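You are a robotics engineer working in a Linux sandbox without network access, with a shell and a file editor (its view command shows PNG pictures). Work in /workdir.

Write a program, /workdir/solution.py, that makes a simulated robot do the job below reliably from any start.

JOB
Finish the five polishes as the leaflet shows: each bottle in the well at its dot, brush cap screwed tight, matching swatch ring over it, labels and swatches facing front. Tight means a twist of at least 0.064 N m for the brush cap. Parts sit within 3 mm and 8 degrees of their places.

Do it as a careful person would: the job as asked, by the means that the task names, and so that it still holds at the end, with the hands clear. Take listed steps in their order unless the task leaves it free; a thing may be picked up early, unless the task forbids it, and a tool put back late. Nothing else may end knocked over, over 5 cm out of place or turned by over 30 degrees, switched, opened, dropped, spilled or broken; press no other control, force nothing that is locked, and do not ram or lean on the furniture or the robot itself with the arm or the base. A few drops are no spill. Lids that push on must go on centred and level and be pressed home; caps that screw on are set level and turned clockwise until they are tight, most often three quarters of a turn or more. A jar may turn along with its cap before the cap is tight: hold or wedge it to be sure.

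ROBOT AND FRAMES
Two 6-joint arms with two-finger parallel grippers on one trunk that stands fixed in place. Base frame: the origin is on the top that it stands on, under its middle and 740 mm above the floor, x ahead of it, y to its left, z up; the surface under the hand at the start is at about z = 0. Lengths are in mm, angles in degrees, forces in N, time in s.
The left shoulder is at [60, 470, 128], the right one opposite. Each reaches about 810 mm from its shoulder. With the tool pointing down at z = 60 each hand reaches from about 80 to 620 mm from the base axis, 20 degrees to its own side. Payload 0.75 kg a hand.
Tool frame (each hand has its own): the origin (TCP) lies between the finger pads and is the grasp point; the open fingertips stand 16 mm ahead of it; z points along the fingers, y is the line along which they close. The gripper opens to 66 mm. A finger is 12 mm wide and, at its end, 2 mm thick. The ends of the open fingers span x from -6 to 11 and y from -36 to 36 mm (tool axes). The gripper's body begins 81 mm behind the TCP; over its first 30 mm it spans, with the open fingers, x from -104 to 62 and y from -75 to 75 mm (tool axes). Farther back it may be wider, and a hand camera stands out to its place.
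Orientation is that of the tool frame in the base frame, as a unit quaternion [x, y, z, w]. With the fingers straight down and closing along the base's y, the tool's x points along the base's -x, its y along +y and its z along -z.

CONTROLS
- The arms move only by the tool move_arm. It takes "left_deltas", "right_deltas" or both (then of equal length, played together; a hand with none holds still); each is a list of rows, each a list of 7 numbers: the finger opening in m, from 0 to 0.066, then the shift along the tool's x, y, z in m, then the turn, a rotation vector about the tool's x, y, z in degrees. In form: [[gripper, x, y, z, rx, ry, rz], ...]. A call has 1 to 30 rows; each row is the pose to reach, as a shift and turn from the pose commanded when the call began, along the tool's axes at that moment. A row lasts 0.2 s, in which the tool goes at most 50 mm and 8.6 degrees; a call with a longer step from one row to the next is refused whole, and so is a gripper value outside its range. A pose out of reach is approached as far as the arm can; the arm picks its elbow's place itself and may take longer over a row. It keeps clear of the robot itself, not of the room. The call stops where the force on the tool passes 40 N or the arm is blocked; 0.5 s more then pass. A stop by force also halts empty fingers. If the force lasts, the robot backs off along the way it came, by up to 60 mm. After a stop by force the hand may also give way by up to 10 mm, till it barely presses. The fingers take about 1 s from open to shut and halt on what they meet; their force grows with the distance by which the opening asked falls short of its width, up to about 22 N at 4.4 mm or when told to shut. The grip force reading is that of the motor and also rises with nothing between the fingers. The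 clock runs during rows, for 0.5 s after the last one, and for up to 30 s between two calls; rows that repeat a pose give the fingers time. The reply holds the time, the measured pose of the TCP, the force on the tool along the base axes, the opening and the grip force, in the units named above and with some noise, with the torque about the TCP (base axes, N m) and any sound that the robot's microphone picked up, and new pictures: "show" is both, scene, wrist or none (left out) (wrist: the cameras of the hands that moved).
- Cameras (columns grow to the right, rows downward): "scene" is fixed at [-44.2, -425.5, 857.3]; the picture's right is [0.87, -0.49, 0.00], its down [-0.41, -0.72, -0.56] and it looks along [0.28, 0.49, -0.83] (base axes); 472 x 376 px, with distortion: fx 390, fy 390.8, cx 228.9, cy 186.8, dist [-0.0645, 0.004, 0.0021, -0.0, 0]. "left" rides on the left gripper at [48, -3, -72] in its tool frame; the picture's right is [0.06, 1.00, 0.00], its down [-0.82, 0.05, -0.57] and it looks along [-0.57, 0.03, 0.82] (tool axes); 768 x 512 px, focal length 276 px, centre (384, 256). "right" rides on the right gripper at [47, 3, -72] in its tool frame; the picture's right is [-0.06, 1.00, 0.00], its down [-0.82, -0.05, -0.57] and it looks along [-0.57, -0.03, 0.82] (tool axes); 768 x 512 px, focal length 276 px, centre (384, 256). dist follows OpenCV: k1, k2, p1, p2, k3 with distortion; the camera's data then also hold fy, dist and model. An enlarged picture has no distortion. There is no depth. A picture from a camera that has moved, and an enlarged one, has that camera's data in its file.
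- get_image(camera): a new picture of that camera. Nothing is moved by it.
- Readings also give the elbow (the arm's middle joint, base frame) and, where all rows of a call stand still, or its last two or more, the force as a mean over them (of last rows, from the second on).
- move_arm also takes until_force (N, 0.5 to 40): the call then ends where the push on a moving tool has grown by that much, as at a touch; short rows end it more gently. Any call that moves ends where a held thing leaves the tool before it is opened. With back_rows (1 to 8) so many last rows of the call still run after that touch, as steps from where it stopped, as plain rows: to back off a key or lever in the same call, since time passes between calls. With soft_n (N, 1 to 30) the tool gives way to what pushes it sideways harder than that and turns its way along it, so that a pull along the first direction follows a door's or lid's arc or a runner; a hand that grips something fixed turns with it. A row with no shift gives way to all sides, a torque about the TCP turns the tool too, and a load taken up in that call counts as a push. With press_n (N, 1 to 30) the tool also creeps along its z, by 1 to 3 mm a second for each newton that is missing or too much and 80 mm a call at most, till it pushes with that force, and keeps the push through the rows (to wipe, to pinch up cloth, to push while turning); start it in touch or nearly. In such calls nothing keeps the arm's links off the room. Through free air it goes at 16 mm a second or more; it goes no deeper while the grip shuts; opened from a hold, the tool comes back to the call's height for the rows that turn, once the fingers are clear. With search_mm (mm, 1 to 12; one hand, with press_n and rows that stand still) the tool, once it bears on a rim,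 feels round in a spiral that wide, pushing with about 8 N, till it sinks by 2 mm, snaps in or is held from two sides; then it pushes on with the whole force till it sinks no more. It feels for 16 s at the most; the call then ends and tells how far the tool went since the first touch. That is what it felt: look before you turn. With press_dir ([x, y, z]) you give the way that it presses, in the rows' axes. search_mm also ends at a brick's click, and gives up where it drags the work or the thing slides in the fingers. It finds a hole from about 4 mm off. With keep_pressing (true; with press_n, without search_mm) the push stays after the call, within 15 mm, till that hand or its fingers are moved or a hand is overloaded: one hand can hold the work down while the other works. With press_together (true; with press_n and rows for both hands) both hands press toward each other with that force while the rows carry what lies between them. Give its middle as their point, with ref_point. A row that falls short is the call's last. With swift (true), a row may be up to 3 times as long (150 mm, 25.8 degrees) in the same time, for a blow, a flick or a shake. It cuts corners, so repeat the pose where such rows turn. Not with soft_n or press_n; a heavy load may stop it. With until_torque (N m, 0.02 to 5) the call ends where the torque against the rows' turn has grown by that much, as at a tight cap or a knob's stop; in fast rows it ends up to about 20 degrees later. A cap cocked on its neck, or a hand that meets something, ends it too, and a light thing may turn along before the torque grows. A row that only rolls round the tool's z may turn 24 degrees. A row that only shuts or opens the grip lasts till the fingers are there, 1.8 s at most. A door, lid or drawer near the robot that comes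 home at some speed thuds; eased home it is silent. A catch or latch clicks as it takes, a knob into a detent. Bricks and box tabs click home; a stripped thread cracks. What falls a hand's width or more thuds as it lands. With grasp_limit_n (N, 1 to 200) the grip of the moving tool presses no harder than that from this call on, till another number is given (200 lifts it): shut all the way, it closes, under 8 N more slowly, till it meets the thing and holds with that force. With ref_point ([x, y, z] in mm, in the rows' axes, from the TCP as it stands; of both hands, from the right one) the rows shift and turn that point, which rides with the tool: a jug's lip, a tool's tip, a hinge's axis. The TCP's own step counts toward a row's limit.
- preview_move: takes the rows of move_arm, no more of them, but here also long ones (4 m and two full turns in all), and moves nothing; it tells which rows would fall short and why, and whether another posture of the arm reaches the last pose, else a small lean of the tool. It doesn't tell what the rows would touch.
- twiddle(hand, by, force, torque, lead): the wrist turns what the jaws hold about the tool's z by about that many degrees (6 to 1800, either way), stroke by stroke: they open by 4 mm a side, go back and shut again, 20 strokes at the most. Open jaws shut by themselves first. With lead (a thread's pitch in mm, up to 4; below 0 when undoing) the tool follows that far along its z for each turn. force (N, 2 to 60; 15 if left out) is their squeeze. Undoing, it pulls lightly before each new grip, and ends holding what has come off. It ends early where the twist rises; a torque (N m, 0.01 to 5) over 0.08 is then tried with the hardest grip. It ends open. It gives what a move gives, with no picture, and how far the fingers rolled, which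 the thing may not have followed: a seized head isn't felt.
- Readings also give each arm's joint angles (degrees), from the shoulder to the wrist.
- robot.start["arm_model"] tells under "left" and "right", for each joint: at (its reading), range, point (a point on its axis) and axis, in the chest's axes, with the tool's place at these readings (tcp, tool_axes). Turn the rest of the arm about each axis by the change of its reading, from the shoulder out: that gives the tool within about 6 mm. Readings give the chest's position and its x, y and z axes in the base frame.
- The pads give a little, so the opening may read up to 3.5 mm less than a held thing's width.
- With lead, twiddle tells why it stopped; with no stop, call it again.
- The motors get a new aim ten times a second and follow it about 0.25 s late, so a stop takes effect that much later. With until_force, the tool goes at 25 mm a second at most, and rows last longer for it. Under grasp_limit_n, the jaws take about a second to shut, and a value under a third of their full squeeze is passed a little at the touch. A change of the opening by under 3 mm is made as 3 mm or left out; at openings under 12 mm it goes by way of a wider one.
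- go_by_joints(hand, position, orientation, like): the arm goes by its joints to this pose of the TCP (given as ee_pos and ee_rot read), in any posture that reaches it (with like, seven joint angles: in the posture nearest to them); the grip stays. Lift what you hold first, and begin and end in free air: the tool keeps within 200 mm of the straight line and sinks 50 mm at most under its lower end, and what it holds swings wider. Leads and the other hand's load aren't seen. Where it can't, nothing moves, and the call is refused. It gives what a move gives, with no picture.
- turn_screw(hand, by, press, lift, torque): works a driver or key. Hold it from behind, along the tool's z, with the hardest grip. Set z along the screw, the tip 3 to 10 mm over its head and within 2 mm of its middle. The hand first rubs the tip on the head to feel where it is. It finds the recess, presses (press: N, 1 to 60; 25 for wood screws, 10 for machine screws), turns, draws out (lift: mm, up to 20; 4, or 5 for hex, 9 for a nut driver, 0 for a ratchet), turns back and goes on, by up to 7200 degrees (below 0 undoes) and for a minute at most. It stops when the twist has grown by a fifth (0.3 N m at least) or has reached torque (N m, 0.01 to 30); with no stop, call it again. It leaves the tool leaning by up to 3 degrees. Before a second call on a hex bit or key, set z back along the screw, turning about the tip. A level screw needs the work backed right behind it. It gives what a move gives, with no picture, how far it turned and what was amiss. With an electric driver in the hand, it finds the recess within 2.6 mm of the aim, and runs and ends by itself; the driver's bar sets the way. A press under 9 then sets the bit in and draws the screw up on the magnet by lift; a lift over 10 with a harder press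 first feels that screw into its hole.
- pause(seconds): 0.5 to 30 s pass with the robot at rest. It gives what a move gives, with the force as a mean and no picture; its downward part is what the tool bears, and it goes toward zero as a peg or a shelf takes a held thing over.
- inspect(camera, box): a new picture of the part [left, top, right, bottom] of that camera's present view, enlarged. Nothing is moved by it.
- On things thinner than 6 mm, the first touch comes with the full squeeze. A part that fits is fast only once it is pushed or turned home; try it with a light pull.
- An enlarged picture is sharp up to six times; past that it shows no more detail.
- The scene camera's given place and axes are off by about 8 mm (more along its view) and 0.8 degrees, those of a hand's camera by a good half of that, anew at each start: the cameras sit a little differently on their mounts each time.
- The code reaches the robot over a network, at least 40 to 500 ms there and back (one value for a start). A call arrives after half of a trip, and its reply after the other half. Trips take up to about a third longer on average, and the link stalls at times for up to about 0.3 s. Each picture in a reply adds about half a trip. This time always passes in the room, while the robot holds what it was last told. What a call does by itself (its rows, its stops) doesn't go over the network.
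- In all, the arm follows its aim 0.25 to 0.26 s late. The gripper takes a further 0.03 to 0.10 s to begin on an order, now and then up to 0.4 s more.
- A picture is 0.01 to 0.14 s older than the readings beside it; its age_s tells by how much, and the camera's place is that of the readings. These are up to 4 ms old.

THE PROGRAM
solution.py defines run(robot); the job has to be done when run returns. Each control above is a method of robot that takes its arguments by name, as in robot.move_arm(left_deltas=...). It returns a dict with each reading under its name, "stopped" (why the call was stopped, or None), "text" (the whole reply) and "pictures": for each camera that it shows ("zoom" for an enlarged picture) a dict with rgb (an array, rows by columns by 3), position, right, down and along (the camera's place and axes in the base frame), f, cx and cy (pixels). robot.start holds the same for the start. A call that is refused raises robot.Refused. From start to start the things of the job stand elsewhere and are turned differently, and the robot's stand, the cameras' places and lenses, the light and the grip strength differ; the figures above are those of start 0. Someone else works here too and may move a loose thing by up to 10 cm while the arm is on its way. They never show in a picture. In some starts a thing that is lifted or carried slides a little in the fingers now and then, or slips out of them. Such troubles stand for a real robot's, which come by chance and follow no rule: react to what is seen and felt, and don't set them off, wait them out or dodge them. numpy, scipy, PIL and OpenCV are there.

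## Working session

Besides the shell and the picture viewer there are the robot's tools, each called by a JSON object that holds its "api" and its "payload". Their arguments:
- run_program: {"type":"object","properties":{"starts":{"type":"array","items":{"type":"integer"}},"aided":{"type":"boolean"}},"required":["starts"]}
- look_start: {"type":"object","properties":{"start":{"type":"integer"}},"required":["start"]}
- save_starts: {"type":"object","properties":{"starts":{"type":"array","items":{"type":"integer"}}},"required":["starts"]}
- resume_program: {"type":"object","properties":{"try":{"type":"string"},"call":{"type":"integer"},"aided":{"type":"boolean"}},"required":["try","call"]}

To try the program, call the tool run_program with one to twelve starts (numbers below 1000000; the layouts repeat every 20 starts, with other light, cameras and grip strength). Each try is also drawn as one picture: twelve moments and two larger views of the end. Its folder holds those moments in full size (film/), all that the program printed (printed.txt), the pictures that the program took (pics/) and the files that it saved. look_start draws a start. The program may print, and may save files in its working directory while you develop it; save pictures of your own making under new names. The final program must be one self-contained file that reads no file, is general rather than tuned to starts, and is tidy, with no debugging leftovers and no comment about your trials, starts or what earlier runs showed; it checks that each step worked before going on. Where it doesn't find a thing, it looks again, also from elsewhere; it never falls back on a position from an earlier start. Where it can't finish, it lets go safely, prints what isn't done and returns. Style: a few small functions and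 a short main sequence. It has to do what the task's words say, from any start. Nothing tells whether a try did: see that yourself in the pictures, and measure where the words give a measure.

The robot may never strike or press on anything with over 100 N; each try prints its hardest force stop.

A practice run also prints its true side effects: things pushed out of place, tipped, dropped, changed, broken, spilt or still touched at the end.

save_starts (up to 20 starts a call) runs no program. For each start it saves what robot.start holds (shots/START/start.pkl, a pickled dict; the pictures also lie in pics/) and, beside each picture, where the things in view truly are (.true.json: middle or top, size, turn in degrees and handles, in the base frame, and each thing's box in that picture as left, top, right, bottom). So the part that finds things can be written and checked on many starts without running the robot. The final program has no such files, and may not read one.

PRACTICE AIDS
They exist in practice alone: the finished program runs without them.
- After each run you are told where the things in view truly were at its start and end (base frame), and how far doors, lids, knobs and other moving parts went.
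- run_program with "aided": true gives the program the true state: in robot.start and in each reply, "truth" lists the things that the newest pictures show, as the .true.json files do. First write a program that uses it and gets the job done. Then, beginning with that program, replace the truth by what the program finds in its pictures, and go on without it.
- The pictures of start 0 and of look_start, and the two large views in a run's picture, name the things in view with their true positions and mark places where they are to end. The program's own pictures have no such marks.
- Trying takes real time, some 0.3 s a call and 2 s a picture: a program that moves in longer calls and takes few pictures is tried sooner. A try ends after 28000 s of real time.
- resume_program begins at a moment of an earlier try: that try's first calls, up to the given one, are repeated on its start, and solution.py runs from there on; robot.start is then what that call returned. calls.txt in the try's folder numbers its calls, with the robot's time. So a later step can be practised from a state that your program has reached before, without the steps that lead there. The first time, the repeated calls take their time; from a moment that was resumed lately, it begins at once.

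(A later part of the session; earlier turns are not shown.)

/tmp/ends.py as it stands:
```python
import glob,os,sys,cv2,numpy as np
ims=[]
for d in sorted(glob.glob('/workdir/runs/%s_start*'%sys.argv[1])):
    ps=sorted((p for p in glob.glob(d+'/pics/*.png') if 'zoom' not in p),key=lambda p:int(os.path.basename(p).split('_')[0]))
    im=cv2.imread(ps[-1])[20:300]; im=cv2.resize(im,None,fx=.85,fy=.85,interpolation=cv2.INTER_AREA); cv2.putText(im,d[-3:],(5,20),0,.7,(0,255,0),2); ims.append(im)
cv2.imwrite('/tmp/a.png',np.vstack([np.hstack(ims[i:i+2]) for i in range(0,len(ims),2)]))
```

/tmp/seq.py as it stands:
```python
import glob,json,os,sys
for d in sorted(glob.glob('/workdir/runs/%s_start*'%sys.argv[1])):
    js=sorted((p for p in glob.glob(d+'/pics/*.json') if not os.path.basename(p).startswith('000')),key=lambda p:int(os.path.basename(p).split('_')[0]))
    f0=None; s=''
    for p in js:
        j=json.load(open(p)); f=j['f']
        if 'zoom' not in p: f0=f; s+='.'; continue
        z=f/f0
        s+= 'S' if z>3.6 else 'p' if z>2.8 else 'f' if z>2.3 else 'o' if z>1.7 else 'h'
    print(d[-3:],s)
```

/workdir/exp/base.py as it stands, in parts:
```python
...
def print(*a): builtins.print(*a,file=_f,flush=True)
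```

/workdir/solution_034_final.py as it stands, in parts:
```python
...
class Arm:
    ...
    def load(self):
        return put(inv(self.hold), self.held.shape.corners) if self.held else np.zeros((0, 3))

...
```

{"api": "run_program", "payload": {"starts": [496,507,504,500,506,489,491,493,494,497,498,503]}}

```text
start 496: the program ran to its end; ended at 1256 s after 750 calls; force stops 0; side effects: none; picture: runs/036_start496/film.png
truly, at the start (base frame, mm): house color rack middle [324.0, -60.0, 11.0], turned 90.0 degrees; house polish bottle middle [309.0, 331.0, 30.0], turned -82.0 degrees; house polish bottle middle [309.0, 263.0, 30.0], turned -96.0 degrees; house polish bottle middle [330.0, 206.0, 30.0], turned -173.0 degrees; house polish bottle middle [381.0, 300.0, 30.0], turned -93.0 degrees; house polish bottle middle [398.0, 237.0, 30.0], turned 15.0 degrees; swatch ring middle [292.0, -269.0, 19.0], turned -87.0 degrees; swatch ring middle [295.0, -315.0, 19.0], turned -87.0 degrees; swatch ring middle [298.0, -361.0, 19.0], turned -87.0 degrees; swatch ring middle [301.0, -407.0, 19.0], turned -87.0 degrees; swatch ring middle [295.0, -464.0, 19.0], turned -166.0 degrees; brush cap middle [361.0, -265.0, 41.0], turned -87.0 degrees; brush cap middle [364.0, -311.0, 41.0], turned -87.0 degrees; brush cap middle [367.0, -357.0, 41.0], turned -87.0 degrees; brush cap middle [369.0, -403.0, 41.0], turned -87.0 degrees; brush cap middle [372.0, -449.0, 41.0], turned -87.0 degrees
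truly, at the end (base frame, mm): house color rack middle [324.0, -60.0, 11.0], turned 90.0 degrees; house polish bottle middle [318.0, -59.0, 33.0], turned 90.0 degrees; house polish bottle middle [319.0, 57.0, 33.0], turned 90.0 degrees; house polish bottle middle [317.0, -176.0, 33.0], turned 88.0 degrees; house polish bottle middle [317.0, -118.0, 33.0], turned 87.0 degrees; house polish bottle middle [317.0, -2.0, 33.0], turned 89.0 degrees; swatch ring middle [319.0, -3.0, 58.0], turned 90.0 degrees; swatch ring middle [320.0, -176.0, 58.0], turned 90.0 degrees; swatch ring middle [321.0, 57.0, 58.0], turned 88.0 degrees; swatch ring middle [320.0, -58.0, 58.0], turned 91.0 degrees; swatch ring middle [320.0, -117.0, 58.0], turned 89.0 degrees; brush cap middle [319.0, 57.0, 48.0], turned -99.0 degrees; brush cap middle [317.0, -2.0, 48.0], turned -58.0 degrees; brush cap middle [318.0, -59.0, 48.0], turned -47.0 degrees; brush cap middle [317.0, -118.0, 48.0], turned -43.0 degrees; brush cap middle [317.0, -176.0, 48.0], turned -44.0 degrees

start 507: the program ran to its end; ended at 1360 s after 824 calls; force stops 0; side effects: none; picture: runs/036_start507/film.png
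truly, at the start (base frame, mm): house color rack middle [400.0, 6.0, 11.0], turned 85.0 degrees; house polish bottle middle [308.0, 376.0, 30.0], turned 169.0 degrees; house polish bottle middle [314.0, 307.0, 30.0], turned -108.0 degrees; house polish bottle middle [305.0, 240.0, 30.0], turned -97.0 degrees; house polish bottle middle [392.0, 329.0, 30.0], turned -105.0 degrees; house polish bottle middle [379.0, 259.0, 30.0], turned -91.0 degrees; swatch ring middle [296.0, -219.0, 19.0], turned -86.0 degrees; swatch ring middle [299.0, -265.0, 19.0], turned -86.0 degrees; swatch ring middle [303.0, -310.0, 19.0], turned -86.0 degrees; swatch ring middle [306.0, -356.0, 19.0], turned -86.0 degrees; swatch ring middle [309.0, -402.0, 19.0], turned -86.0 degrees; brush cap middle [365.0, -214.0, 41.0], turned -86.0 degrees; brush cap middle [368.0, -260.0, 41.0], turned -86.0 degrees; brush cap middle [371.0, -306.0, 41.0], turned -86.0 degrees; brush cap middle [344.0, -357.0, 15.0], turned 85.0 degrees; brush cap middle [378.0, -397.0, 41.0], turned -86.0 degrees
truly, at the end (base frame, mm): house color rack middle [400.0, 6.0, 11.0], turned 85.0 degrees; house polish bottle middle [395.0, 7.0, 33.0], turned 84.0 degrees; house polish bottle middle [405.0, 122.0, 33.0], turned 82.0 degrees; house polish bottle middle [383.0, -109.0, 33.0], turned 84.0 degrees; house polish bottle middle [389.0, -51.0, 33.0], turned 85.0 degrees; house polish bottle middle [399.0, 64.0, 33.0], turned 82.0 degrees; swatch ring middle [401.0, 63.0, 58.0], turned 82.0 degrees; swatch ring middle [385.0, -109.0, 58.0], turned 83.0 degrees; swatch ring middle [407.0, 121.0, 58.0], turned 82.0 degrees; swatch ring middle [396.0, 6.0, 58.0], turned 83.0 degrees; swatch ring middle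 [391.0, -50.0, 58.0], turned 83.0 degrees; brush cap middle [405.0, 122.0, 48.0], turned 11.0 degrees; brush cap middle [399.0, 64.0, 48.0], turned -45.0 degrees; brush cap middle [395.0, 7.0, 48.0], turned -139.0 degrees; brush cap middle [383.0, -109.0, 48.0], turned -70.0 degrees; brush cap middle [389.0, -51.0, 48.0], turned -54.0 degrees

start 504: the program ran to its end; ended at 1248 s after 657 calls; force stops 0; side effects: none; picture: runs/036_start504/film.png
truly, at the start (base frame, mm): house color rack middle [226.0, 19.0, 11.0], turned 87.0 degrees; house polish bottle middle [219.0, 402.0, 30.0], turned -91.0 degrees; house polish bottle middle [212.0, 316.0, 30.0], turned -74.0 degrees; house polish bottle middle [203.0, 267.0, 30.0], turned -94.0 degrees; house polish bottle middle [285.0, 361.0, 30.0], turned -102.0 degrees; house polish bottle middle [276.0, 257.0, 30.0], turned 17.0 degrees; swatch ring middle [218.0, -215.0, 19.0], turned -92.0 degrees; swatch ring middle [217.0, -261.0, 19.0], turned -92.0 degrees; swatch ring middle [215.0, -307.0, 19.0], turned -92.0 degrees; swatch ring middle [213.0, -353.0, 19.0], turned -92.0 degrees; swatch ring middle [212.0, -399.0, 19.0], turned -92.0 degrees; brush cap middle [287.0, -217.0, 41.0], turned -92.0 degrees; brush cap middle [286.0, -263.0, 41.0], turned -92.0 degrees; brush cap middle [284.0, -309.0, 41.0], turned -92.0 degrees; brush cap middle [256.0, -358.0, 15.0], turned -100.0 degrees; brush cap middle [281.0, -401.0, 41.0], turned -92.0 degrees
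truly, at the end (base frame, mm): house color rack middle [226.0, 19.0, 11.0], turned 87.0 degrees; house polish bottle middle [219.0, 20.0, 33.0], turned 87.0 degrees; house polish bottle middle [225.0, 135.0, 33.0], turned 84.0 degrees; house polish bottle middle [214.0, -96.0, 33.0], turned 87.0 degrees; house polish bottle middle [217.0, -38.0, 33.0], turned 86.0 degrees; house polish bottle middle [222.0, 78.0, 33.0], turned 87.0 degrees; swatch ring middle [224.0, 77.0, 58.0], turned 87.0 degrees; swatch ring middle [216.0, -96.0, 58.0], turned 87.0 degrees; swatch ring middle [227.0, 134.0, 58.0], turned 85.0 degrees; swatch ring middle [221.0, 19.0, 58.0], turned 89.0 degrees; swatch ring middle [219.0, -39.0, 58.0], turned 88.0 degrees; brush cap middle [225.0, 135.0, 48.0], turned -28.0 degrees; brush cap middle [222.0, 78.0, 48.0], turned -65.0 degrees; brush cap middle [219.0, 20.0, 48.0], turned -67.0 degrees; brush cap middle [214.0, -96.0, 48.0], turned 41.0 degrees; brush cap middle [217.0, -38.0, 48.0], turned -44.0 degrees

start 500: the program ran to its end; ended at 1268 s after 799 calls; force stops 0; side effects: none; picture: runs/036_start500/film.png
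truly, at the start (base frame, mm): house color rack middle [358.0, 57.0, 11.0], turned 100.0 degrees; house polish bottle middle [284.0, 418.0, 30.0], turned -89.0 degrees; house polish bottle middle [254.0, 334.0, 30.0], turned -39.0 degrees; house polish bottle middle [273.0, 283.0, 30.0], turned -92.0 degrees; house polish bottle middle [352.0, 379.0, 30.0], turned -100.0 degrees; house polish bottle middle [341.0, 288.0, 30.0], turned 80.0 degrees; swatch ring middle [245.0, -149.0, 19.0], turned -89.0 degrees; swatch ring middle [245.0, -195.0, 19.0], turned -89.0 degrees; swatch ring middle [246.0, -241.0, 19.0], turned -89.0 degrees; swatch ring middle [246.0, -287.0, 19.0], turned -89.0 degrees; swatch ring middle [247.0, -333.0, 19.0], turned -89.0 degrees; brush cap middle [313.0, -148.0, 41.0], turned -89.0 degrees; brush cap middle [314.0, -194.0, 41.0], turned -89.0 degrees; brush cap middle [315.0, -240.0, 41.0], turned -89.0 degrees; brush cap middle [315.0, -286.0, 41.0], turned -89.0 degrees; brush cap middle [316.0, -332.0, 41.0], turned -89.0 degrees
truly, at the end (base frame, mm): house color rack middle [358.0, 57.0, 11.0], turned 100.0 degrees; house polish bottle middle [353.0, 57.0, 33.0], turned 100.0 degrees; house polish bottle middle [332.0, 170.0, 33.0], turned 97.0 degrees; house polish bottle middle [373.0, -58.0, 33.0], turned 100.0 degrees; house polish bottle middle [362.0, -1.0, 33.0], turned 98.0 degrees; house polish bottle middle [342.0, 113.0, 33.0], turned 100.0 degrees; swatch ring middle [344.0, 112.0, 58.0], turned 99.0 degrees; swatch ring middle [374.0, -57.0, 58.0], turned 99.0 degrees; swatch ring middle [335.0, 170.0, 58.0], turned 98.0 degrees; swatch ring middle [354.0, 58.0, 58.0], turned 101.0 degrees; swatch ring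 middle [364.0, 0.0, 58.0], turned 99.0 degrees; brush cap middle [332.0, 170.0, 48.0], turned -85.0 degrees; brush cap middle [342.0, 113.0, 48.0], turned 1.0 degrees; brush cap middle [353.0, 57.0, 48.0], turned -94.0 degrees; brush cap middle [362.0, -1.0, 48.0], turned -79.0 degrees; brush cap middle [373.0, -58.0, 48.0], turned -80.0 degrees

start 506: the program ran to its end; ended at 1340 s after 758 calls; force stops 0; side effects: none; picture: runs/036_start506/film.png
truly, at the start (base frame, mm): house color rack middle [367.0, 47.0, 11.0], turned 95.0 degrees; house polish bottle middle [289.0, 421.0, 30.0], turned -91.0 degrees; house polish bottle middle [279.0, 354.0, 30.0], turned -105.0 degrees; house polish bottle middle [274.0, 286.0, 30.0], turned -94.0 degrees; house polish bottle middle [355.0, 380.0, 30.0], turned -102.0 degrees; house polish bottle middle [346.0, 309.0, 30.0], turned -88.0 degrees; swatch ring middle [258.0, -156.0, 19.0], turned -92.0 degrees; swatch ring middle [256.0, -202.0, 19.0], turned -92.0 degrees; swatch ring middle [255.0, -248.0, 19.0], turned -92.0 degrees; swatch ring middle [253.0, -294.0, 19.0], turned -92.0 degrees; swatch ring middle [251.0, -340.0, 19.0], turned -92.0 degrees; brush cap middle [327.0, -159.0, 41.0], turned -92.0 degrees; brush cap middle [325.0, -205.0, 41.0], turned -92.0 degrees; brush cap middle [323.0, -251.0, 41.0], turned -92.0 degrees; brush cap middle [322.0, -296.0, 41.0], turned -92.0 degrees; brush cap middle [320.0, -342.0, 41.0], turned -92.0 degrees
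truly, at the end (base frame, mm): house color rack middle [367.0, 47.0, 11.0], turned 95.0 degrees; house polish bottle middle [361.0, 47.0, 33.0], turned 95.0 degrees; house polish bottle middle [351.0, 162.0, 33.0], turned 92.0 degrees; house polish bottle middle [370.0, -69.0, 33.0], turned 94.0 degrees; house polish bottle middle [365.0, -11.0, 33.0], turned 92.0 degrees; house polish bottle middle [356.0, 105.0, 33.0], turned 92.0 degrees; swatch ring middle [358.0, 105.0, 58.0], turned 92.0 degrees; swatch ring middle [373.0, -69.0, 58.0], turned 93.0 degrees; swatch ring middle [354.0, 162.0, 58.0], turned 93.0 degrees; swatch ring middle [363.0, 47.0, 58.0], turned 97.0 degrees; swatch ring middle [368.0, -11.0, 58.0], turned 93.0 degrees; brush cap middle [351.0, 162.0, 48.0], turned -37.0 degrees; brush cap middle [356.0, 105.0, 48.0], turned -54.0 degrees; brush cap middle [361.0, 47.0, 48.0], turned -132.0 degrees; brush cap middle [365.0, -11.0, 48.0], turned -85.0 degrees; brush cap middle [370.0, -69.0, 48.0], turned -63.0 degrees

start 489: the program ran to its end; ended at 1098 s after 754 calls; force stops 0; side effects: none; picture: runs/036_start489/film.png
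truly, at the start (base frame, mm): house color rack middle [336.0, 67.0, 11.0], turned -94.0 degrees; house polish bottle middle [265.0, 439.0, 30.0], turned -90.0 degrees; house polish bottle middle [256.0, 371.0, 30.0], turned -104.0 degrees; house polish bottle middle [265.0, 310.0, 30.0], turned -32.0 degrees; house polish bottle middle [336.0, 408.0, 30.0], turned 64.0 degrees; house polish bottle middle [323.0, 328.0, 30.0], turned -87.0 degrees; swatch ring middle [277.0, -159.0, 19.0], turned -89.0 degrees; swatch ring middle [277.0, -205.0, 19.0], turned -89.0 degrees; swatch ring middle [278.0, -251.0, 19.0], turned -89.0 degrees; swatch ring middle [278.0, -297.0, 19.0], turned -89.0 degrees; swatch ring middle [279.0, -343.0, 19.0], turned -89.0 degrees; brush cap middle [346.0, -159.0, 41.0], turned -89.0 degrees; brush cap middle [346.0, -205.0, 41.0], turned -89.0 degrees; brush cap middle [347.0, -251.0, 41.0], turned -89.0 degrees; brush cap middle [347.0, -297.0, 41.0], turned -89.0 degrees; brush cap middle [348.0, -343.0, 41.0], turned -89.0 degrees
truly, at the end (base frame, mm): house color rack middle [336.0, 67.0, 11.0], turned -94.0 degrees; house polish bottle middle [343.0, 66.0, 33.0], turned -97.0 degrees; house polish bottle middle [335.0, -49.0, 33.0], turned -95.0 degrees; house polish bottle middle [351.0, 182.0, 33.0], turned -97.0 degrees; house polish bottle middle [346.0, 124.0, 33.0], turned -96.0 degrees; house polish bottle middle [339.0, 9.0, 33.0], turned -97.0 degrees; swatch ring middle [338.0, 9.0, 58.0], turned -96.0 degrees; swatch ring middle [349.0, 181.0, 58.0], turned -95.0 degrees; swatch ring middle [334.0, -49.0, 58.0], turned -93.0 degrees; swatch ring middle [340.0, 66.0, 58.0], turned -97.0 degrees; swatch ring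 middle [345.0, 123.0, 58.0], turned -95.0 degrees; brush cap middle [351.0, 182.0, 48.0], turned -61.0 degrees; brush cap middle [346.0, 124.0, 48.0], turned -36.0 degrees; brush cap middle [343.0, 66.0, 48.0], turned -91.0 degrees; brush cap middle [339.0, 9.0, 48.0], turned -91.0 degrees; brush cap middle [335.0, -49.0, 48.0], turned -65.0 degrees

start 491: the program ran to its end; ended at 1293 s after 769 calls; force stops 0; side effects: none; picture: runs/036_start491/film.png
truly, at the start (base frame, mm): house color rack middle [273.0, 50.0, 11.0], turned -96.0 degrees; house polish bottle middle [289.0, 457.0, 30.0], turned -106.0 degrees; house polish bottle middle [281.0, 398.0, 30.0], turned 166.0 degrees; house polish bottle middle [239.0, 331.0, 30.0], turned -109.0 degrees; house polish bottle middle [354.0, 378.0, 30.0], turned 58.0 degrees; house polish bottle middle [327.0, 328.0, 30.0], turned -66.0 degrees; swatch ring middle [247.0, -160.0, 19.0], turned -90.0 degrees; swatch ring middle [247.0, -206.0, 19.0], turned -90.0 degrees; swatch ring middle [247.0, -252.0, 19.0], turned -90.0 degrees; swatch ring middle [247.0, -298.0, 19.0], turned -90.0 degrees; swatch ring middle [248.0, -344.0, 19.0], turned -90.0 degrees; brush cap middle [316.0, -160.0, 41.0], turned -90.0 degrees; brush cap middle [316.0, -206.0, 41.0], turned -90.0 degrees; brush cap middle [316.0, -252.0, 41.0], turned -90.0 degrees; brush cap middle [316.0, -298.0, 41.0], turned -90.0 degrees; brush cap middle [316.0, -344.0, 41.0], turned -90.0 degrees
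truly, at the end (base frame, mm): house color rack middle [273.0, 50.0, 11.0], turned -96.0 degrees; house polish bottle middle [279.0, 49.0, 33.0], turned -97.0 degrees; house polish bottle middle [268.0, -66.0, 33.0], turned -97.0 degrees; house polish bottle middle [291.0, 164.0, 33.0], turned -99.0 degrees; house polish bottle middle [285.0, 106.0, 33.0], turned -97.0 degrees; house polish bottle middle [273.0, -9.0, 33.0], turned -96.0 degrees; swatch ring middle [271.0, -9.0, 58.0], turned -95.0 degrees; swatch ring middle [290.0, 165.0, 58.0], turned -98.0 degrees; swatch ring middle [266.0, -65.0, 58.0], turned -98.0 degrees; swatch ring middle [277.0, 50.0, 58.0], turned -96.0 degrees; swatch ring middle [284.0, 106.0, 58.0], turned -98.0 degrees; brush cap middle [291.0, 164.0, 48.0], turned -35.0 degrees; brush cap middle [285.0, 106.0, 48.0], turned -106.0 degrees; brush cap middle [279.0, 49.0, 48.0], turned -60.0 degrees; brush cap middle [273.0, -9.0, 48.0], turned -56.0 degrees; brush cap middle [268.0, -66.0, 48.0], turned -48.0 degrees

start 493: the program ran to its end; ended at 1456 s after 770 calls; force stops 0; side effects: none; picture: runs/036_start493/film.png
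truly, at the start (base frame, mm): house color rack middle [336.0, 41.0, 11.0], turned -88.0 degrees; house polish bottle middle [259.0, 300.0, 30.0], turned -25.0 degrees; house polish bottle middle [332.0, 385.0, 30.0], turned -95.0 degrees; house polish bottle middle [330.0, 314.0, 30.0], turned -81.0 degrees; swatch ring middle [263.0, -163.0, 19.0], turned -88.0 degrees; swatch ring middle [265.0, -209.0, 19.0], turned -88.0 degrees; swatch ring middle [267.0, -255.0, 19.0], turned -88.0 degrees; swatch ring middle [269.0, -301.0, 19.0], turned -88.0 degrees; swatch ring middle [271.0, -347.0, 19.0], turned -88.0 degrees; brush cap middle [332.0, -160.0, 41.0], turned -88.0 degrees; brush cap middle [334.0, -206.0, 41.0], turned -88.0 degrees; brush cap middle [336.0, -252.0, 41.0], turned -88.0 degrees; brush cap middle [337.0, -298.0, 41.0], turned -88.0 degrees; brush cap middle [339.0, -344.0, 41.0], turned -88.0 degrees; polish set leaflet middle [538.0, 61.0, 133.0], turned -96.0 degrees; brush board middle [301.0, -254.0, 19.0], turned -88.0 degrees
truly, at the end (base frame, mm): house color rack middle [336.0, 41.0, 11.0], turned -88.0 degrees; house polish bottle middle [343.0, 42.0, 33.0], turned -88.0 degrees; house polish bottle middle [348.0, -74.0, 33.0], turned -88.0 degrees; house polish bottle middle [338.0, 157.0, 33.0], turned -90.0 degrees; house polish bottle middle [340.0, 99.0, 33.0], turned -88.0 degrees; house polish bottle middle [345.0, -16.0, 33.0], turned -90.0 degrees; swatch ring middle [344.0, -16.0, 58.0], turned -90.0 degrees; swatch ring middle [335.0, 156.0, 58.0], turned -89.0 degrees; swatch ring middle [346.0, -75.0, 58.0], turned -85.0 degrees; swatch ring middle [342.0, 43.0, 58.0], turned -88.0 degrees; swatch ring middle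 [339.0, 99.0, 58.0], turned -87.0 degrees; brush cap middle [338.0, 157.0, 48.0], turned -39.0 degrees; brush cap middle [340.0, 99.0, 48.0], turned -109.0 degrees; brush cap middle [343.0, 42.0, 48.0], turned -59.0 degrees; brush cap middle [345.0, -16.0, 48.0], turned -56.0 degrees; brush cap middle [348.0, -74.0, 48.0], turned -62.0 degrees

start 494: the program ran to its end; ended at 1230 s after 856 calls; force stops 0; side effects: none; picture: runs/036_start494/film.png
truly, at the start (base frame, mm): house color rack middle [373.0, -57.0, 11.0], turned -87.0 degrees; house polish bottle middle [309.0, 313.0, 30.0], turned -115.0 degrees; house polish bottle middle [311.0, 239.0, 30.0], turned 82.0 degrees; house polish bottle middle [316.0, 152.0, 30.0], turned 47.0 degrees; house polish bottle middle [385.0, 284.0, 30.0], turned -99.0 degrees; house polish bottle middle [382.0, 184.0, 30.0], turned -162.0 degrees; swatch ring middle [300.0, -265.0, 19.0], turned -94.0 degrees; swatch ring middle [297.0, -311.0, 19.0], turned -94.0 degrees; swatch ring middle [294.0, -357.0, 19.0], turned -94.0 degrees; swatch ring middle [291.0, -403.0, 19.0], turned -94.0 degrees; swatch ring middle [288.0, -449.0, 19.0], turned -94.0 degrees; brush cap middle [368.0, -270.0, 41.0], turned -94.0 degrees; brush cap middle [390.0, -315.0, 15.0], turned -90.0 degrees; brush cap middle [362.0, -361.0, 41.0], turned -94.0 degrees; brush cap middle [359.0, -407.0, 41.0], turned -94.0 degrees; brush cap middle [356.0, -453.0, 41.0], turned -94.0 degrees
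truly, at the end (base frame, mm): house color rack middle [373.0, -57.0, 11.0], turned -87.0 degrees; house polish bottle middle [380.0, -55.0, 33.0], turned -87.0 degrees; house polish bottle middle [385.0, -172.0, 33.0], turned -89.0 degrees; house polish bottle middle [374.0, 60.0, 33.0], turned -90.0 degrees; house polish bottle middle [377.0, 2.0, 33.0], turned -87.0 degrees; house polish bottle middle [382.0, -114.0, 33.0], turned -89.0 degrees; swatch ring middle [382.0, -114.0, 58.0], turned -87.0 degrees; swatch ring middle [373.0, 60.0, 58.0], turned -90.0 degrees; swatch ring middle [384.0, -172.0, 58.0], turned -90.0 degrees; swatch ring middle [378.0, -55.0, 58.0], turned -87.0 degrees; swatch ring middle [376.0, 2.0, 58.0], turned -88.0 degrees; brush cap middle [374.0, 60.0, 48.0], turned -144.0 degrees; brush cap middle [385.0, -172.0, 48.0], turned 134.0 degrees; brush cap middle [377.0, 2.0, 48.0], turned 20.0 degrees; brush cap middle [380.0, -55.0, 48.0], turned -61.0 degrees; brush cap middle [382.0, -114.0, 48.0], turned -54.0 degrees

start 497: the program ran to its end; ended at 1054 s after 719 calls; force stops 0; side effects: none; picture: runs/036_start497/film.png
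truly, at the start (base frame, mm): house color rack middle [352.0, -22.0, 11.0], turned -91.0 degrees; house polish bottle middle [306.0, 329.0, 30.0], turned -82.0 degrees; house polish bottle middle [307.0, 253.0, 30.0], turned 7.0 degrees; house polish bottle middle [311.0, 193.0, 30.0], turned -85.0 degrees; house polish bottle middle [377.0, 298.0, 30.0], turned -93.0 degrees; house polish bottle middle [379.0, 227.0, 30.0], turned -79.0 degrees; swatch ring middle [331.0, -257.0, 19.0], turned -93.0 degrees; swatch ring middle [329.0, -303.0, 19.0], turned -93.0 degrees; swatch ring middle [326.0, -349.0, 19.0], turned -93.0 degrees; swatch ring middle [324.0, -395.0, 19.0], turned -93.0 degrees; swatch ring middle [319.0, -456.0, 19.0], turned 104.0 degrees; brush cap middle [400.0, -261.0, 41.0], turned -93.0 degrees; brush cap middle [398.0, -307.0, 41.0], turned -93.0 degrees; brush cap middle [395.0, -353.0, 41.0], turned -93.0 degrees; brush cap middle [419.0, -403.0, 15.0], turned -97.0 degrees; brush cap middle [390.0, -445.0, 41.0], turned -93.0 degrees
truly, at the end (base frame, mm): house color rack middle [352.0, -22.0, 11.0], turned -91.0 degrees; house polish bottle middle [358.0, -22.0, 33.0], turned -93.0 degrees; house polish bottle middle [357.0, -138.0, 33.0], turned -93.0 degrees; house polish bottle middle [360.0, 94.0, 33.0], turned -92.0 degrees; house polish bottle middle [360.0, 36.0, 33.0], turned -93.0 degrees; house polish bottle middle [358.0, -80.0, 33.0], turned -94.0 degrees; swatch ring middle [356.0, -80.0, 58.0], turned -93.0 degrees; swatch ring middle [358.0, 94.0, 58.0], turned -93.0 degrees; swatch ring middle [355.0, -137.0, 58.0], turned -93.0 degrees; swatch ring middle [357.0, -21.0, 58.0], turned -93.0 degrees; swatch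 ring middle [359.0, 36.0, 58.0], turned -93.0 degrees; brush cap middle [360.0, 94.0, 48.0], turned -42.0 degrees; brush cap middle [360.0, 36.0, 48.0], turned -66.0 degrees; brush cap middle [358.0, -22.0, 48.0], turned -67.0 degrees; brush cap middle [357.0, -138.0, 48.0], turned 132.0 degrees; brush cap middle [358.0, -80.0, 48.0], turned -59.0 degrees

start 498: the program ran to its end; ended at 1301 s after 913 calls; force stops 0; side effects: none; picture: runs/036_start498/film.png
truly, at the start (base frame, mm): house color rack middle [296.0, 63.0, 11.0], turned -98.0 degrees; house polish bottle middle [282.0, 413.0, 30.0], turned 6.0 degrees; house polish bottle middle [270.0, 364.0, 30.0], turned -95.0 degrees; house polish bottle middle [276.0, 297.0, 30.0], turned -84.0 degrees; house polish bottle middle [341.0, 403.0, 30.0], turned -92.0 degrees; house polish bottle middle [344.0, 332.0, 30.0], turned -78.0 degrees; swatch ring middle [248.0, -168.0, 19.0], turned -82.0 degrees; swatch ring middle [238.0, -215.0, 19.0], turned 85.0 degrees; swatch ring middle [261.0, -259.0, 19.0], turned -82.0 degrees; swatch ring middle [268.0, -305.0, 19.0], turned -82.0 degrees; swatch ring middle [275.0, -350.0, 19.0], turned -82.0 degrees; brush cap middle [316.0, -158.0, 41.0], turned -82.0 degrees; brush cap middle [323.0, -204.0, 41.0], turned -82.0 degrees; brush cap middle [329.0, -249.0, 41.0], turned -82.0 degrees; brush cap middle [336.0, -295.0, 41.0], turned -82.0 degrees; brush cap middle [343.0, -340.0, 41.0], turned -82.0 degrees
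truly, at the end (base frame, mm): house color rack middle [296.0, 63.0, 11.0], turned -98.0 degrees; house polish bottle middle [302.0, 63.0, 33.0], turned -98.0 degrees; house polish bottle middle [287.0, -53.0, 33.0], turned -98.0 degrees; house polish bottle middle [319.0, 177.0, 33.0], turned -101.0 degrees; house polish bottle middle [311.0, 119.0, 33.0], turned -101.0 degrees; house polish bottle middle [294.0, 5.0, 33.0], turned -99.0 degrees; swatch ring middle [292.0, 5.0, 58.0], turned -99.0 degrees; swatch ring middle [317.0, 177.0, 58.0], turned -99.0 degrees; swatch ring middle [284.0, -53.0, 58.0], turned -100.0 degrees; swatch ring middle [300.0, 63.0, 58.0], turned -99.0 degrees; swatch ring middle [310.0, 120.0, 58.0], turned -101.0 degrees; brush cap middle [319.0, 177.0, 48.0], turned -106.0 degrees; brush cap middle [311.0, 119.0, 48.0], turned -98.0 degrees; brush cap middle [302.0, 63.0, 48.0], turned -39.0 degrees; brush cap middle [294.0, 5.0, 48.0], turned -23.0 degrees; brush cap middle [287.0, -53.0, 48.0], turned -39.0 degrees

start 503: the program ran to its end; ended at 1306 s after 770 calls; force stops 0; side effects: none; picture: runs/036_start503/film.png
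truly, at the start (base frame, mm): house color rack middle [284.0, 47.0, 11.0], turned -79.0 degrees; house polish bottle middle [248.0, 398.0, 30.0], turned 22.0 degrees; house polish bottle middle [256.0, 351.0, 30.0], turned -91.0 degrees; house polish bottle middle [267.0, 284.0, 30.0], turned -80.0 degrees; house polish bottle middle [324.0, 395.0, 30.0], turned -88.0 degrees; house polish bottle middle [332.0, 324.0, 30.0], turned -74.0 degrees; swatch ring middle [257.0, -166.0, 19.0], turned -93.0 degrees; swatch ring middle [255.0, -212.0, 19.0], turned -93.0 degrees; swatch ring middle [253.0, -258.0, 19.0], turned -93.0 degrees; swatch ring middle [251.0, -304.0, 19.0], turned -93.0 degrees; swatch ring middle [243.0, -364.0, 19.0], turned 176.0 degrees; brush cap middle [326.0, -169.0, 41.0], turned -93.0 degrees; brush cap middle [324.0, -215.0, 41.0], turned -93.0 degrees; brush cap middle [348.0, -277.0, 15.0], turned 93.0 degrees; brush cap middle [320.0, -307.0, 41.0], turned -93.0 degrees; brush cap middle [318.0, -353.0, 41.0], turned -93.0 degrees
truly, at the end (base frame, mm): house color rack middle [283.0, 47.0, 11.0], turned -79.0 degrees; house polish bottle middle [290.0, 49.0, 33.0], turned -81.0 degrees; house polish bottle middle [312.0, -65.0, 33.0], turned -81.0 degrees; house polish bottle middle [267.0, 162.0, 33.0], turned -81.0 degrees; house polish bottle middle [279.0, 105.0, 33.0], turned -81.0 degrees; house polish bottle middle [300.0, -9.0, 33.0], turned -81.0 degrees; swatch ring middle [298.0, -9.0, 58.0], turned -78.0 degrees; swatch ring middle [265.0, 161.0, 58.0], turned -81.0 degrees; swatch ring middle [310.0, -65.0, 58.0], turned -78.0 degrees; swatch ring middle [288.0, 49.0, 58.0], turned -81.0 degrees; swatch ring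 middle [278.0, 105.0, 58.0], turned -80.0 degrees; brush cap middle [267.0, 162.0, 48.0], turned -116.0 degrees; brush cap middle [279.0, 105.0, 48.0], turned -105.0 degrees; brush cap middle [312.0, -65.0, 48.0], turned -52.0 degrees; brush cap middle [290.0, 49.0, 48.0], turned -62.0 degrees; brush cap middle [300.0, -9.0, 48.0], turned 0.0 degrees
```

```bash
cd /workdir && for d in runs/036_*; do echo "$d: $(cat $d/printed.txt | tr '\n' ' ' | cut -c1-300)"; done; python3 /tmp/seq.py 036; python3 /tmp/ends.py 036; cp solution.py solution_036_final.py; cp -r src src_bak_036
```

```text
runs/036_start489: 
runs/036_start491: 
runs/036_start493: 
runs/036_start494: 
runs/036_start496: 
runs/036_start497: 
runs/036_start498: 
runs/036_start500: 
runs/036_start503: 
runs/036_start504: 
runs/036_start506: 
runs/036_start507: 
489 .................ohoohooho.oho...oho.S...ooppppppooopoooppppppppoofppppppppoofpppofo.ffo.ffo.ffo.ffo.fohoooo.fohoooo.fooo.fooo.fooo.foo.f
491 ................ohooho....oho....oho....ohooho.SSS.fooppooopppoofpoofppoofpppppppppppppppfpofo.ffo.ffo.ffo.ffo.fohoooo.fohoooo.fooo.fooo.foooo.f
493 ..................ohoohoohooho...oho.SS.f.ooppppppppppooopppooffpoofppppppppoofpofo.ffo.ffo.ffo.ffo.fohoooo.fohoooo.fooo.foo.fooo.fooo.f
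494 ................ohoohoohoohoohooho.oh.h.ho.SS.SS.f.oopppppppppppoofppppoofpppppppppppppoofppoohoooofofo.ffo.ffo.ffo.ffo.fooo.fooo.foo.fooo.fooo.fooo.f
496 ............ohoohoohooho..ohooho.S..ofpoofppppppppppppppoofppoofppfpppppoofpppppofo.ffo.ffo.ffo.ffo.fooo.foo.fooo.fooo.fooo.fooo.f
497 .................ohoohoohoohoohooho...S.fooppppoofppoofppoofpppoohooofffffofo.ffo.ffo.ffo.ffo.fohoooo.foooo.fooo.fooo.fooo.f
498 .................ohoohoohooho....oho.SS.f...oopppppooopppoofpppppoofppppppppppppppo.f.f.fopppppppppppppppfpoofpppofo.ffo.ffo.ffo.ffo.fohoooo.fohoooo.fooo.fooo.fooo.foo.f
500 ............ohoohooho.oho...oho.SSS.f.ooppppoppppfffo.f.f.fopo.f.f.foppoooppppppoofpoofpoofpofo.ffo.ffo.ffo.ffo.fohoooo.fohoooo.foo.fooo.fooo.fooo.f
503 .................ohooho..ohooho....oho.SSS.f.ooppppoooppppppppoofppppppppoofpppoohooofofo.ffo.ffo.ffo.ffo.fohoooo.fooo.fooo.fooo.fooo.foo.f
504 ................oho....ohooho..ohooho.SSS.fofppoofppoofpoofppoohooopppofo.ffo.ffo.ffo.ffo.fohoooo.fooo.fooo.fooo.fooo.f
506 ................ohoohoohoohooho...oopppoooppoofppoofpppppoofppppofo.ffo.ffo.ffo.ffo.fohoooo.fohoooo.fooo.fooo.foo.fooo.f
507 ............ohoohooho..ohoohooho.SS.f.SS.f..oopopooppppppooopppoofpppppppppppoofpooho.S.f.oopofo.ffo.ffo.ffo.ffo.fohoooo.fohoooo.fo.fooo.foo.fooo.fooo.f
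```

View /tmp/a.png

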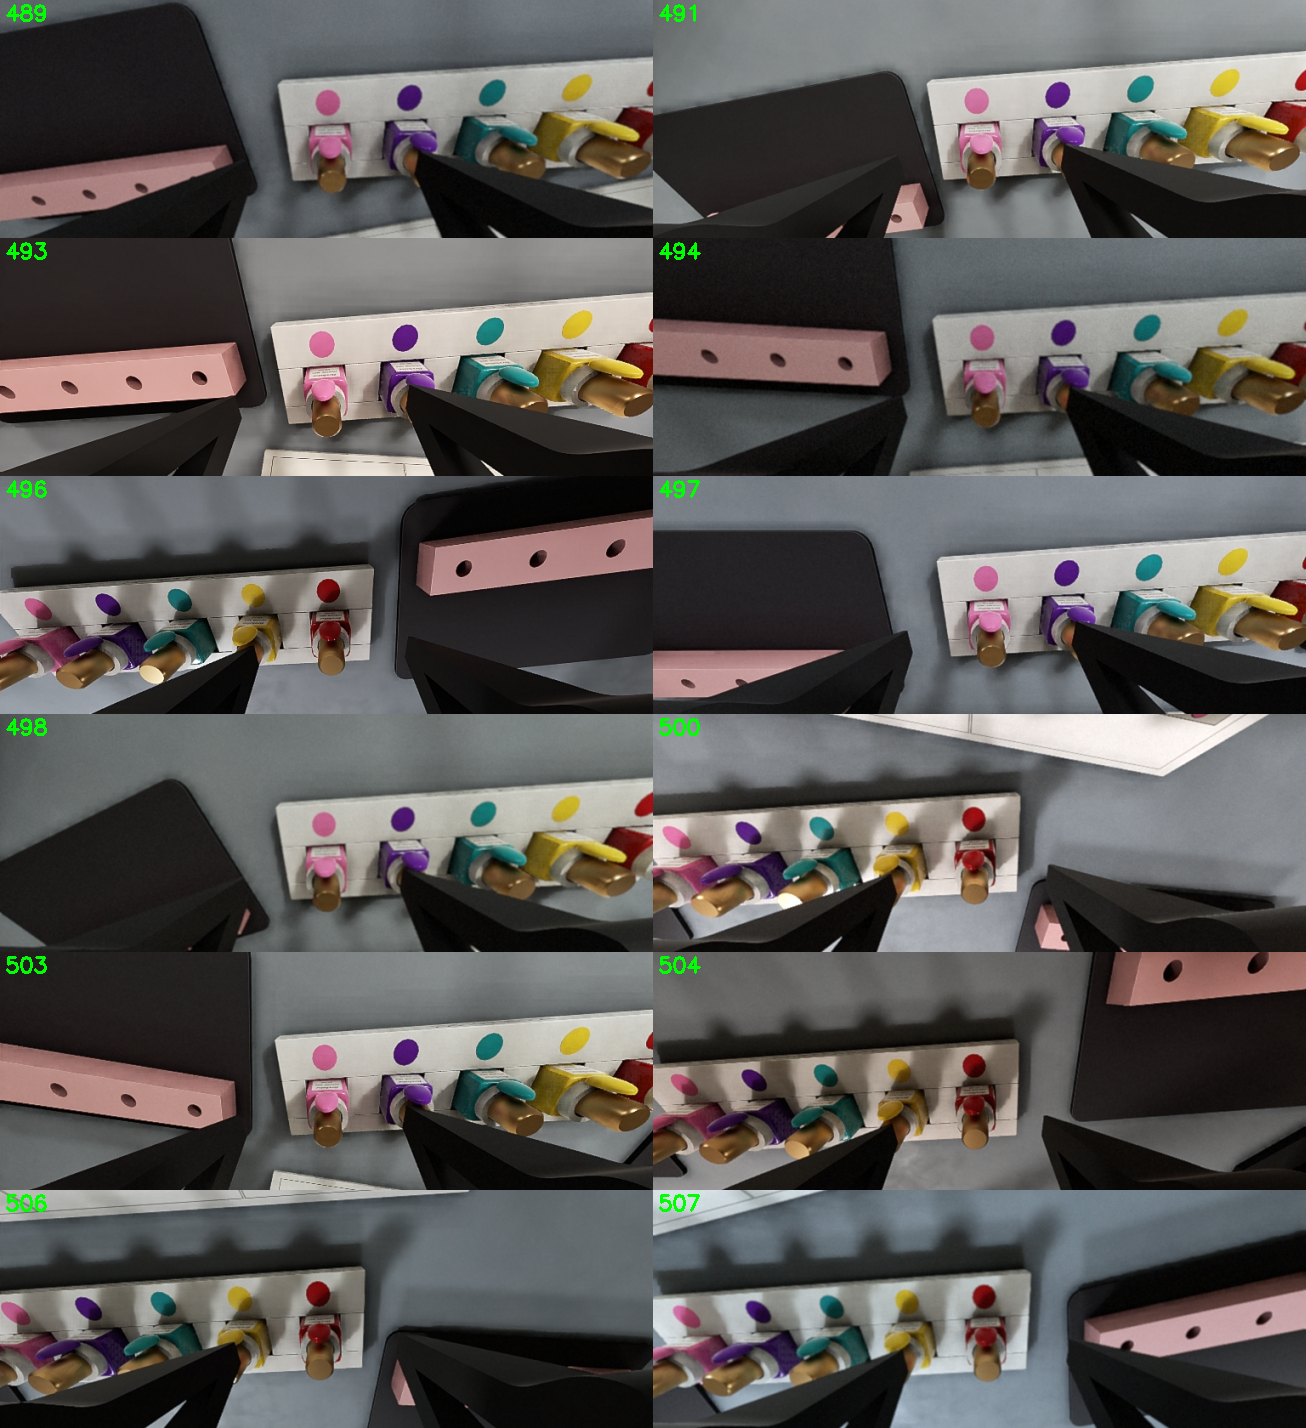

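```bash
cd /workdir && cat /tmp/ep.py; head -5 runs/036_start494/calls.txt; grep -il "thud\|left the\|leaves" runs/036_*/calls.txt; ls runs/036_start494 | head
```

```text
import glob,json,os,sys,cv2,re,numpy as np
def seq(d):
    js=sorted((p for p in glob.glob(d+'/pics/*.json') if not os.path.basename(p).startswith('000')),key=lambda p:int(os.path.basename(p).split('_')[0]))
    f0=None; s=''
    for p in js:
        f=json.load(open(p))['f']
        if 'zoom' not in p: f0=f; s+='.'; continue
        z=f/f0; s+= 'S' if z>3.6 else 'p' if z>2.8 else 'f' if z>2.3 else 'o' if z>1.7 else 'h'
    return s,[p[:-5]+'.png' for p in js]
rows=[]
for a in sys.argv[2:]:
    st,pat,offs=a.split(':'); s,ps=seq('/workdir/runs/%s_start%s'%(sys.argv[1],st)); i=int(pat) if pat.isdigit() else s.index(pat); row=[]
    for o in map(int,offs.split(',')):
        im=cv2.resize(cv2.imread(ps[i+o]),(255,170),interpolation=cv2.INTER_AREA); cv2.putText(im,'%s %d'%(st,i+o),(3,14),0,.45,(0,255,0),1); row.append(im)
    rows.append(np.hstack(row))
cv2.imwrite('/tmp/a.png',np.vstack(rows))
1 0.8 s go_by_joints
2 3.2 s move_arm
3 3.3 s get_image
4 5.1 s move_arm
5 5.2 s get_image
calls.txt
film
film.png
pics
printed.txt
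solution.py
```

```bash
cd /workdir && python3 /tmp/ep.py 036 '494:oho.oh.h.ho:-3,-2,-1,0,1,2' '494:oho.oh.h.ho:3,4,5,7,9,10' '507:ooho.S.f.oop:0,1,2,3,4,5' '507:ooho.S.f.oop:6,7,8,9,10,11' '500:fffo.f.f.f:0,2,3,5,7,9' '498:o.f.f.fo:-1,0,2,4,6,7' '497:hooofffff:-1,0,1,3,5,8' '507:.fo.fooo.foo.f:1,2,4,5,9,11' && cp /tmp/a.png /tmp/b036.png
```

```text
(no output)
```

View /tmp/b036.png

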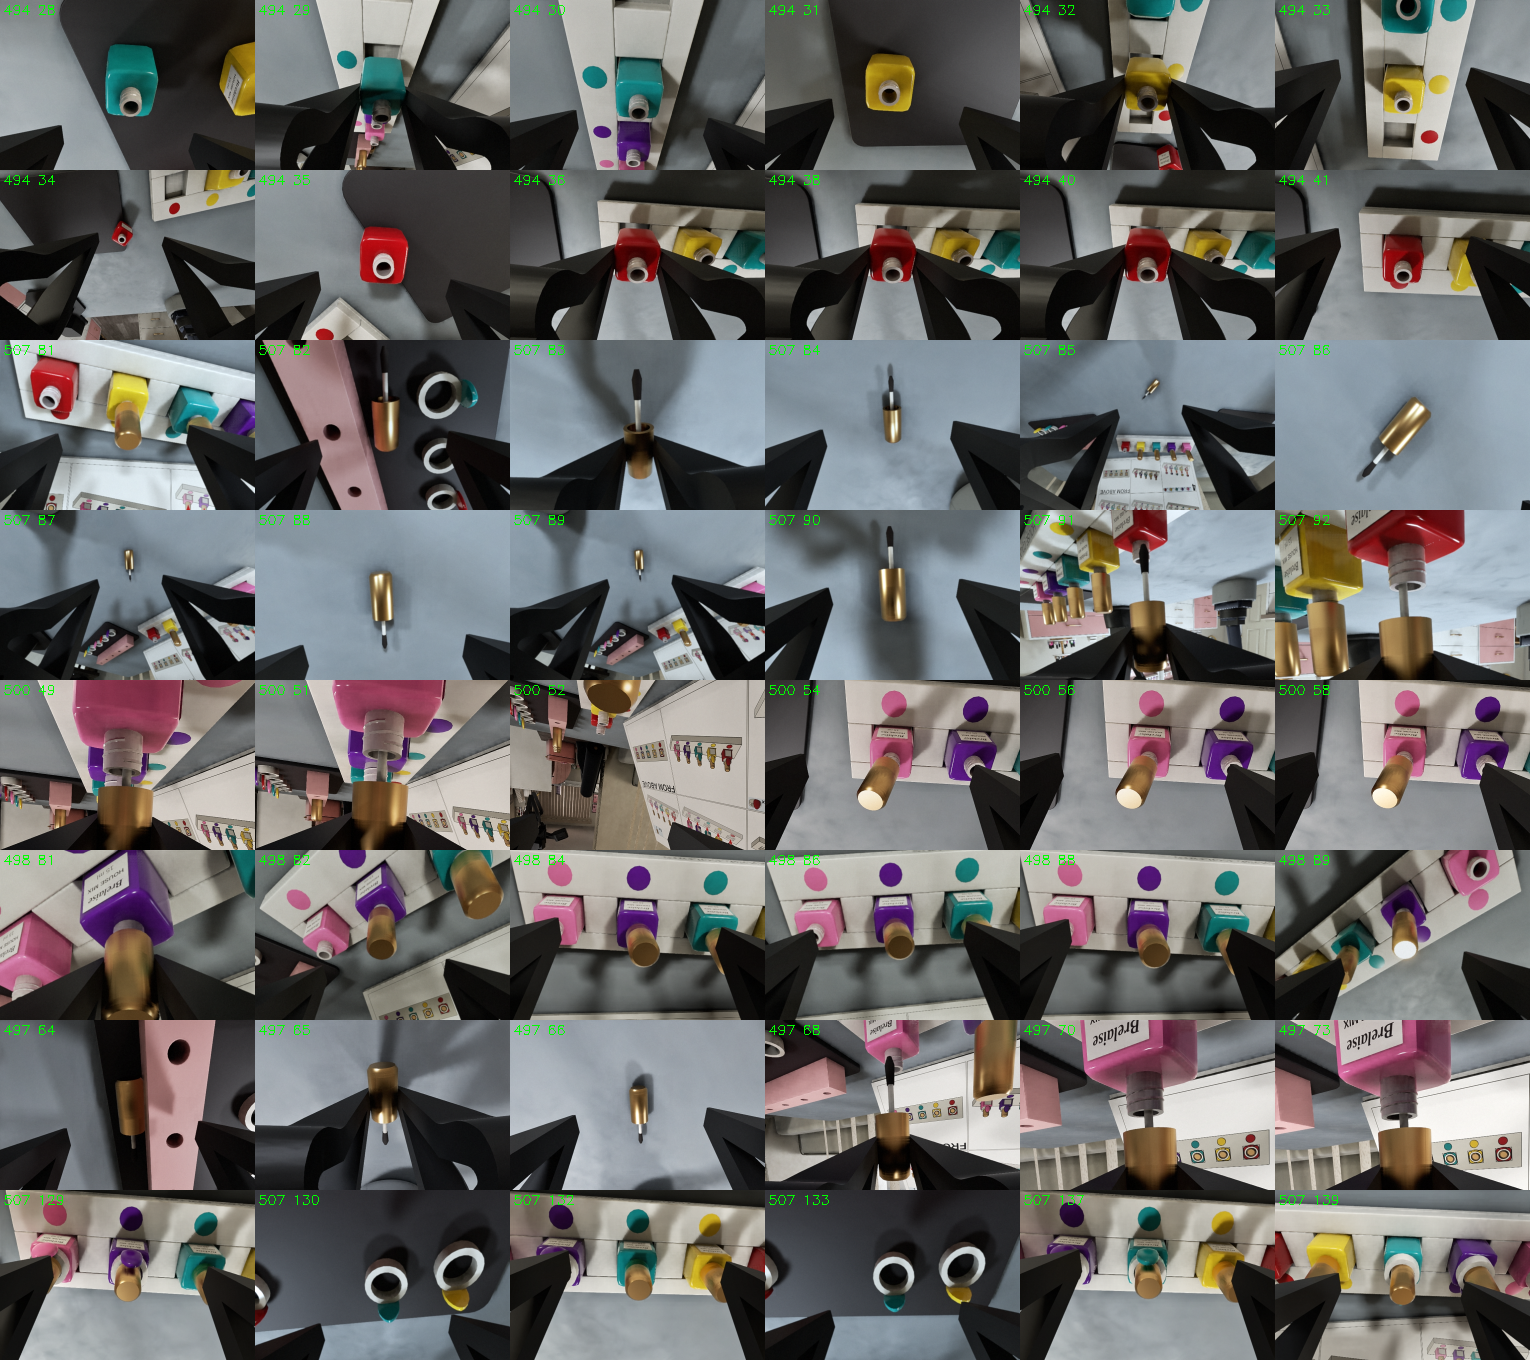

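```bash
cd /workdir && cat > /tmp/c507.py <<'E'
import glob,json,os,cv2,numpy as np
d='/workdir/runs/036_start507'
js=sorted((p for p in glob.glob(d+'/pics/*.json') if not os.path.basename(p).startswith('000')),key=lambda p:int(os.path.basename(p).split('_')[0]))
def hit(i,u,v,z):
    c=json.load(open(js[i])); im=cv2.imread(js[i][:-5]+'.png'); h,w=im.shape[:2]
    r=np.array(c['along'])+np.array(c['right'])*(u*w-c['cx'])/c['f']+np.array(c['down'])*(v*h-c['cy'])/c['f']
    p=np.array(c['position']); print(i,os.path.basename(js[i]),(p+r*(z-p[2])/r[2]).round(), {k:c[k] for k in c if k in('t','time')})
hit(84,(892-765)/255,(423-340)/170,8); hit(90,(892-765)/255,(594-510)/170,8)
hit(130,(386-255)/255,(1283-1190)/170,14); hit(133,(893-765)/255,(1276-1190)/170,14)
for i in (83,84,85,86,130,131,132,133): print(i,os.path.basename(js[i]))
E
python3 /tmp/c507.py; awk '/get_image|inspect/{n++; print $0, "  <pic", n-1">"; next}{print}' runs/036_start507/calls.txt > /tmp/c507.txt; grep -n -A14 "<pic 84>" /tmp/c507.txt; grep -n -A14 "<pic 130>" /tmp/c507.txt
```

```text
84 453_zoom.json [177. -10.   8.] {}
90 464_zoom.json [182. -12.   8.] {}
130 778_zoom.json [ 300. -360.   14.] {}
133 789_zoom.json [ 300. -361.   14.] {}
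83 447_zoom.json
84 453_zoom.json
85 455_right.json
86 456_zoom.json
130 778_zoom.json
131 784_left.json
132 785_zoom.json
133 789_zoom.json
408:408 575.5 s inspect   <pic 84>
409-409 580.7 s move_arm
410-410 580.9 s get_image   <pic 85>
411-411 581.2 s inspect   <pic 86>
412-412 586.1 s move_arm
413-413 586.2 s get_image   <pic 87>
414-414 586.5 s inspect   <pic 88>
415-415 590.0 s get_image   <pic 89>
416-416 595.7 s move_arm
417-417 597.8 s move_arm
418-418 597.9 s inspect   <pic 90>
419-419 599.6 s move_arm
420-420 600.9 s move_arm
421-421 603.1 s move_arm
422-422 604.4 s move_arm
720:720 1182.9 s inspect   <pic 130>
721-721 1183.9 s move_arm
722-722 1185.8 s move_arm
723-723 1191.3 s move_arm
724-724 1193.1 s move_arm
725-725 1193.2 s get_image   <pic 131>
726-726 1193.5 s inspect   <pic 132>
727-727 1199.2 s move_arm
728-728 1200.9 s move_arm
729-729 1202.6 s move_arm
730-730 1202.7 s inspect   <pic 133>
731-731 1204.4 s move_arm
732-732 1206.1 s move_arm
733-733 1207.3 s move_arm
734-734 1208.2 s move_arm
```

```bash
cd /workdir && cmp solution.py runs/036_start507/solution.py && echo same; grep -n "def " src/e_job.py | head -80; grep -n -i "trial\|earlier run\|start [0-9]\|debug\|imwrite\|pickle\|truth" solution.py
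```

```text
same
5:def over(tool, height):
11:def aside(tool, distance):
17:def holding(arm, part):
21:def see_in_hand(arm, view, floor=-np.inf):
31:    def fitted(guess):
46:def grab(bench, arm, part, hold):
67:def pinch(arm, part, tool, hold):
83:def poise(arm, part, tool):
89:def surround(arm, part, tool):
97:def scoop(arm, tool, righted):
109:def hover(bench, arm, goal, height, zoom=2):
118:def lower(arm, goal, entry, end, tries=1, point=(0, 0, 0)):
140:def release(arm):
148:def step_back(arm, part):
156:def set_down(bench, arm, place):
164:def pick_up(bench, part, goals):
185:def grasp_in_place(bench, part):
192:def next_stop(bench, arm, stages):
202:def fetch(bench, part, goal):
217:def recover(bench):
228:def leave(bench, arm):
240:def require(bench, arm, seen):
247:def confirmed(bench, polish, part, test, view=None):
259:def bottle_sits(bench, view, polish):
274:def stand_bottle(bench, polish):
283:def mend(bench, polish):
297:def see_neck(bench, view, polish):
307:def rim_height(bench, view, polish):
319:def cap_is_on(bench, view, polish):
323:def cap_is_down(bench, view, polish):
327:def neck_aim(view, neck, felt):
335:def touch_down(arm, aim):
345:def peck(bench, arm, polish):
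376:def choose_cap(bench, polish):
389:def on_neck(bench, polish, cap):
393:def seat_cap(bench, polish):
415:def stroke(arm, cap):
431:def tighten(arm, cap, tool):
442:def wound_back(arm, cap):
448:def screw_cap(bench, polish):
469:def ring_goal(bench, polish):
474:def ring_is_on(bench, polish):
490:def drop_ring(bench, polish):
500:def turn_ring(bench, polish, angle):
517:def hang_ring(bench, polish):
534:def attempt(bench, step, polish):
554:def work_through(bench, step, polishes):
561:def clear_hands(bench):
572:def run(robot):
1348:        trial = max(entry - 9, end)
1349:        arm.shift(raised(aim, trial), 3, touching=True)
1350:        if (put(arm.pose, point) - put(aim, point))[2] < max(trial, 0) + 5:
1351:            if trial > end:
```

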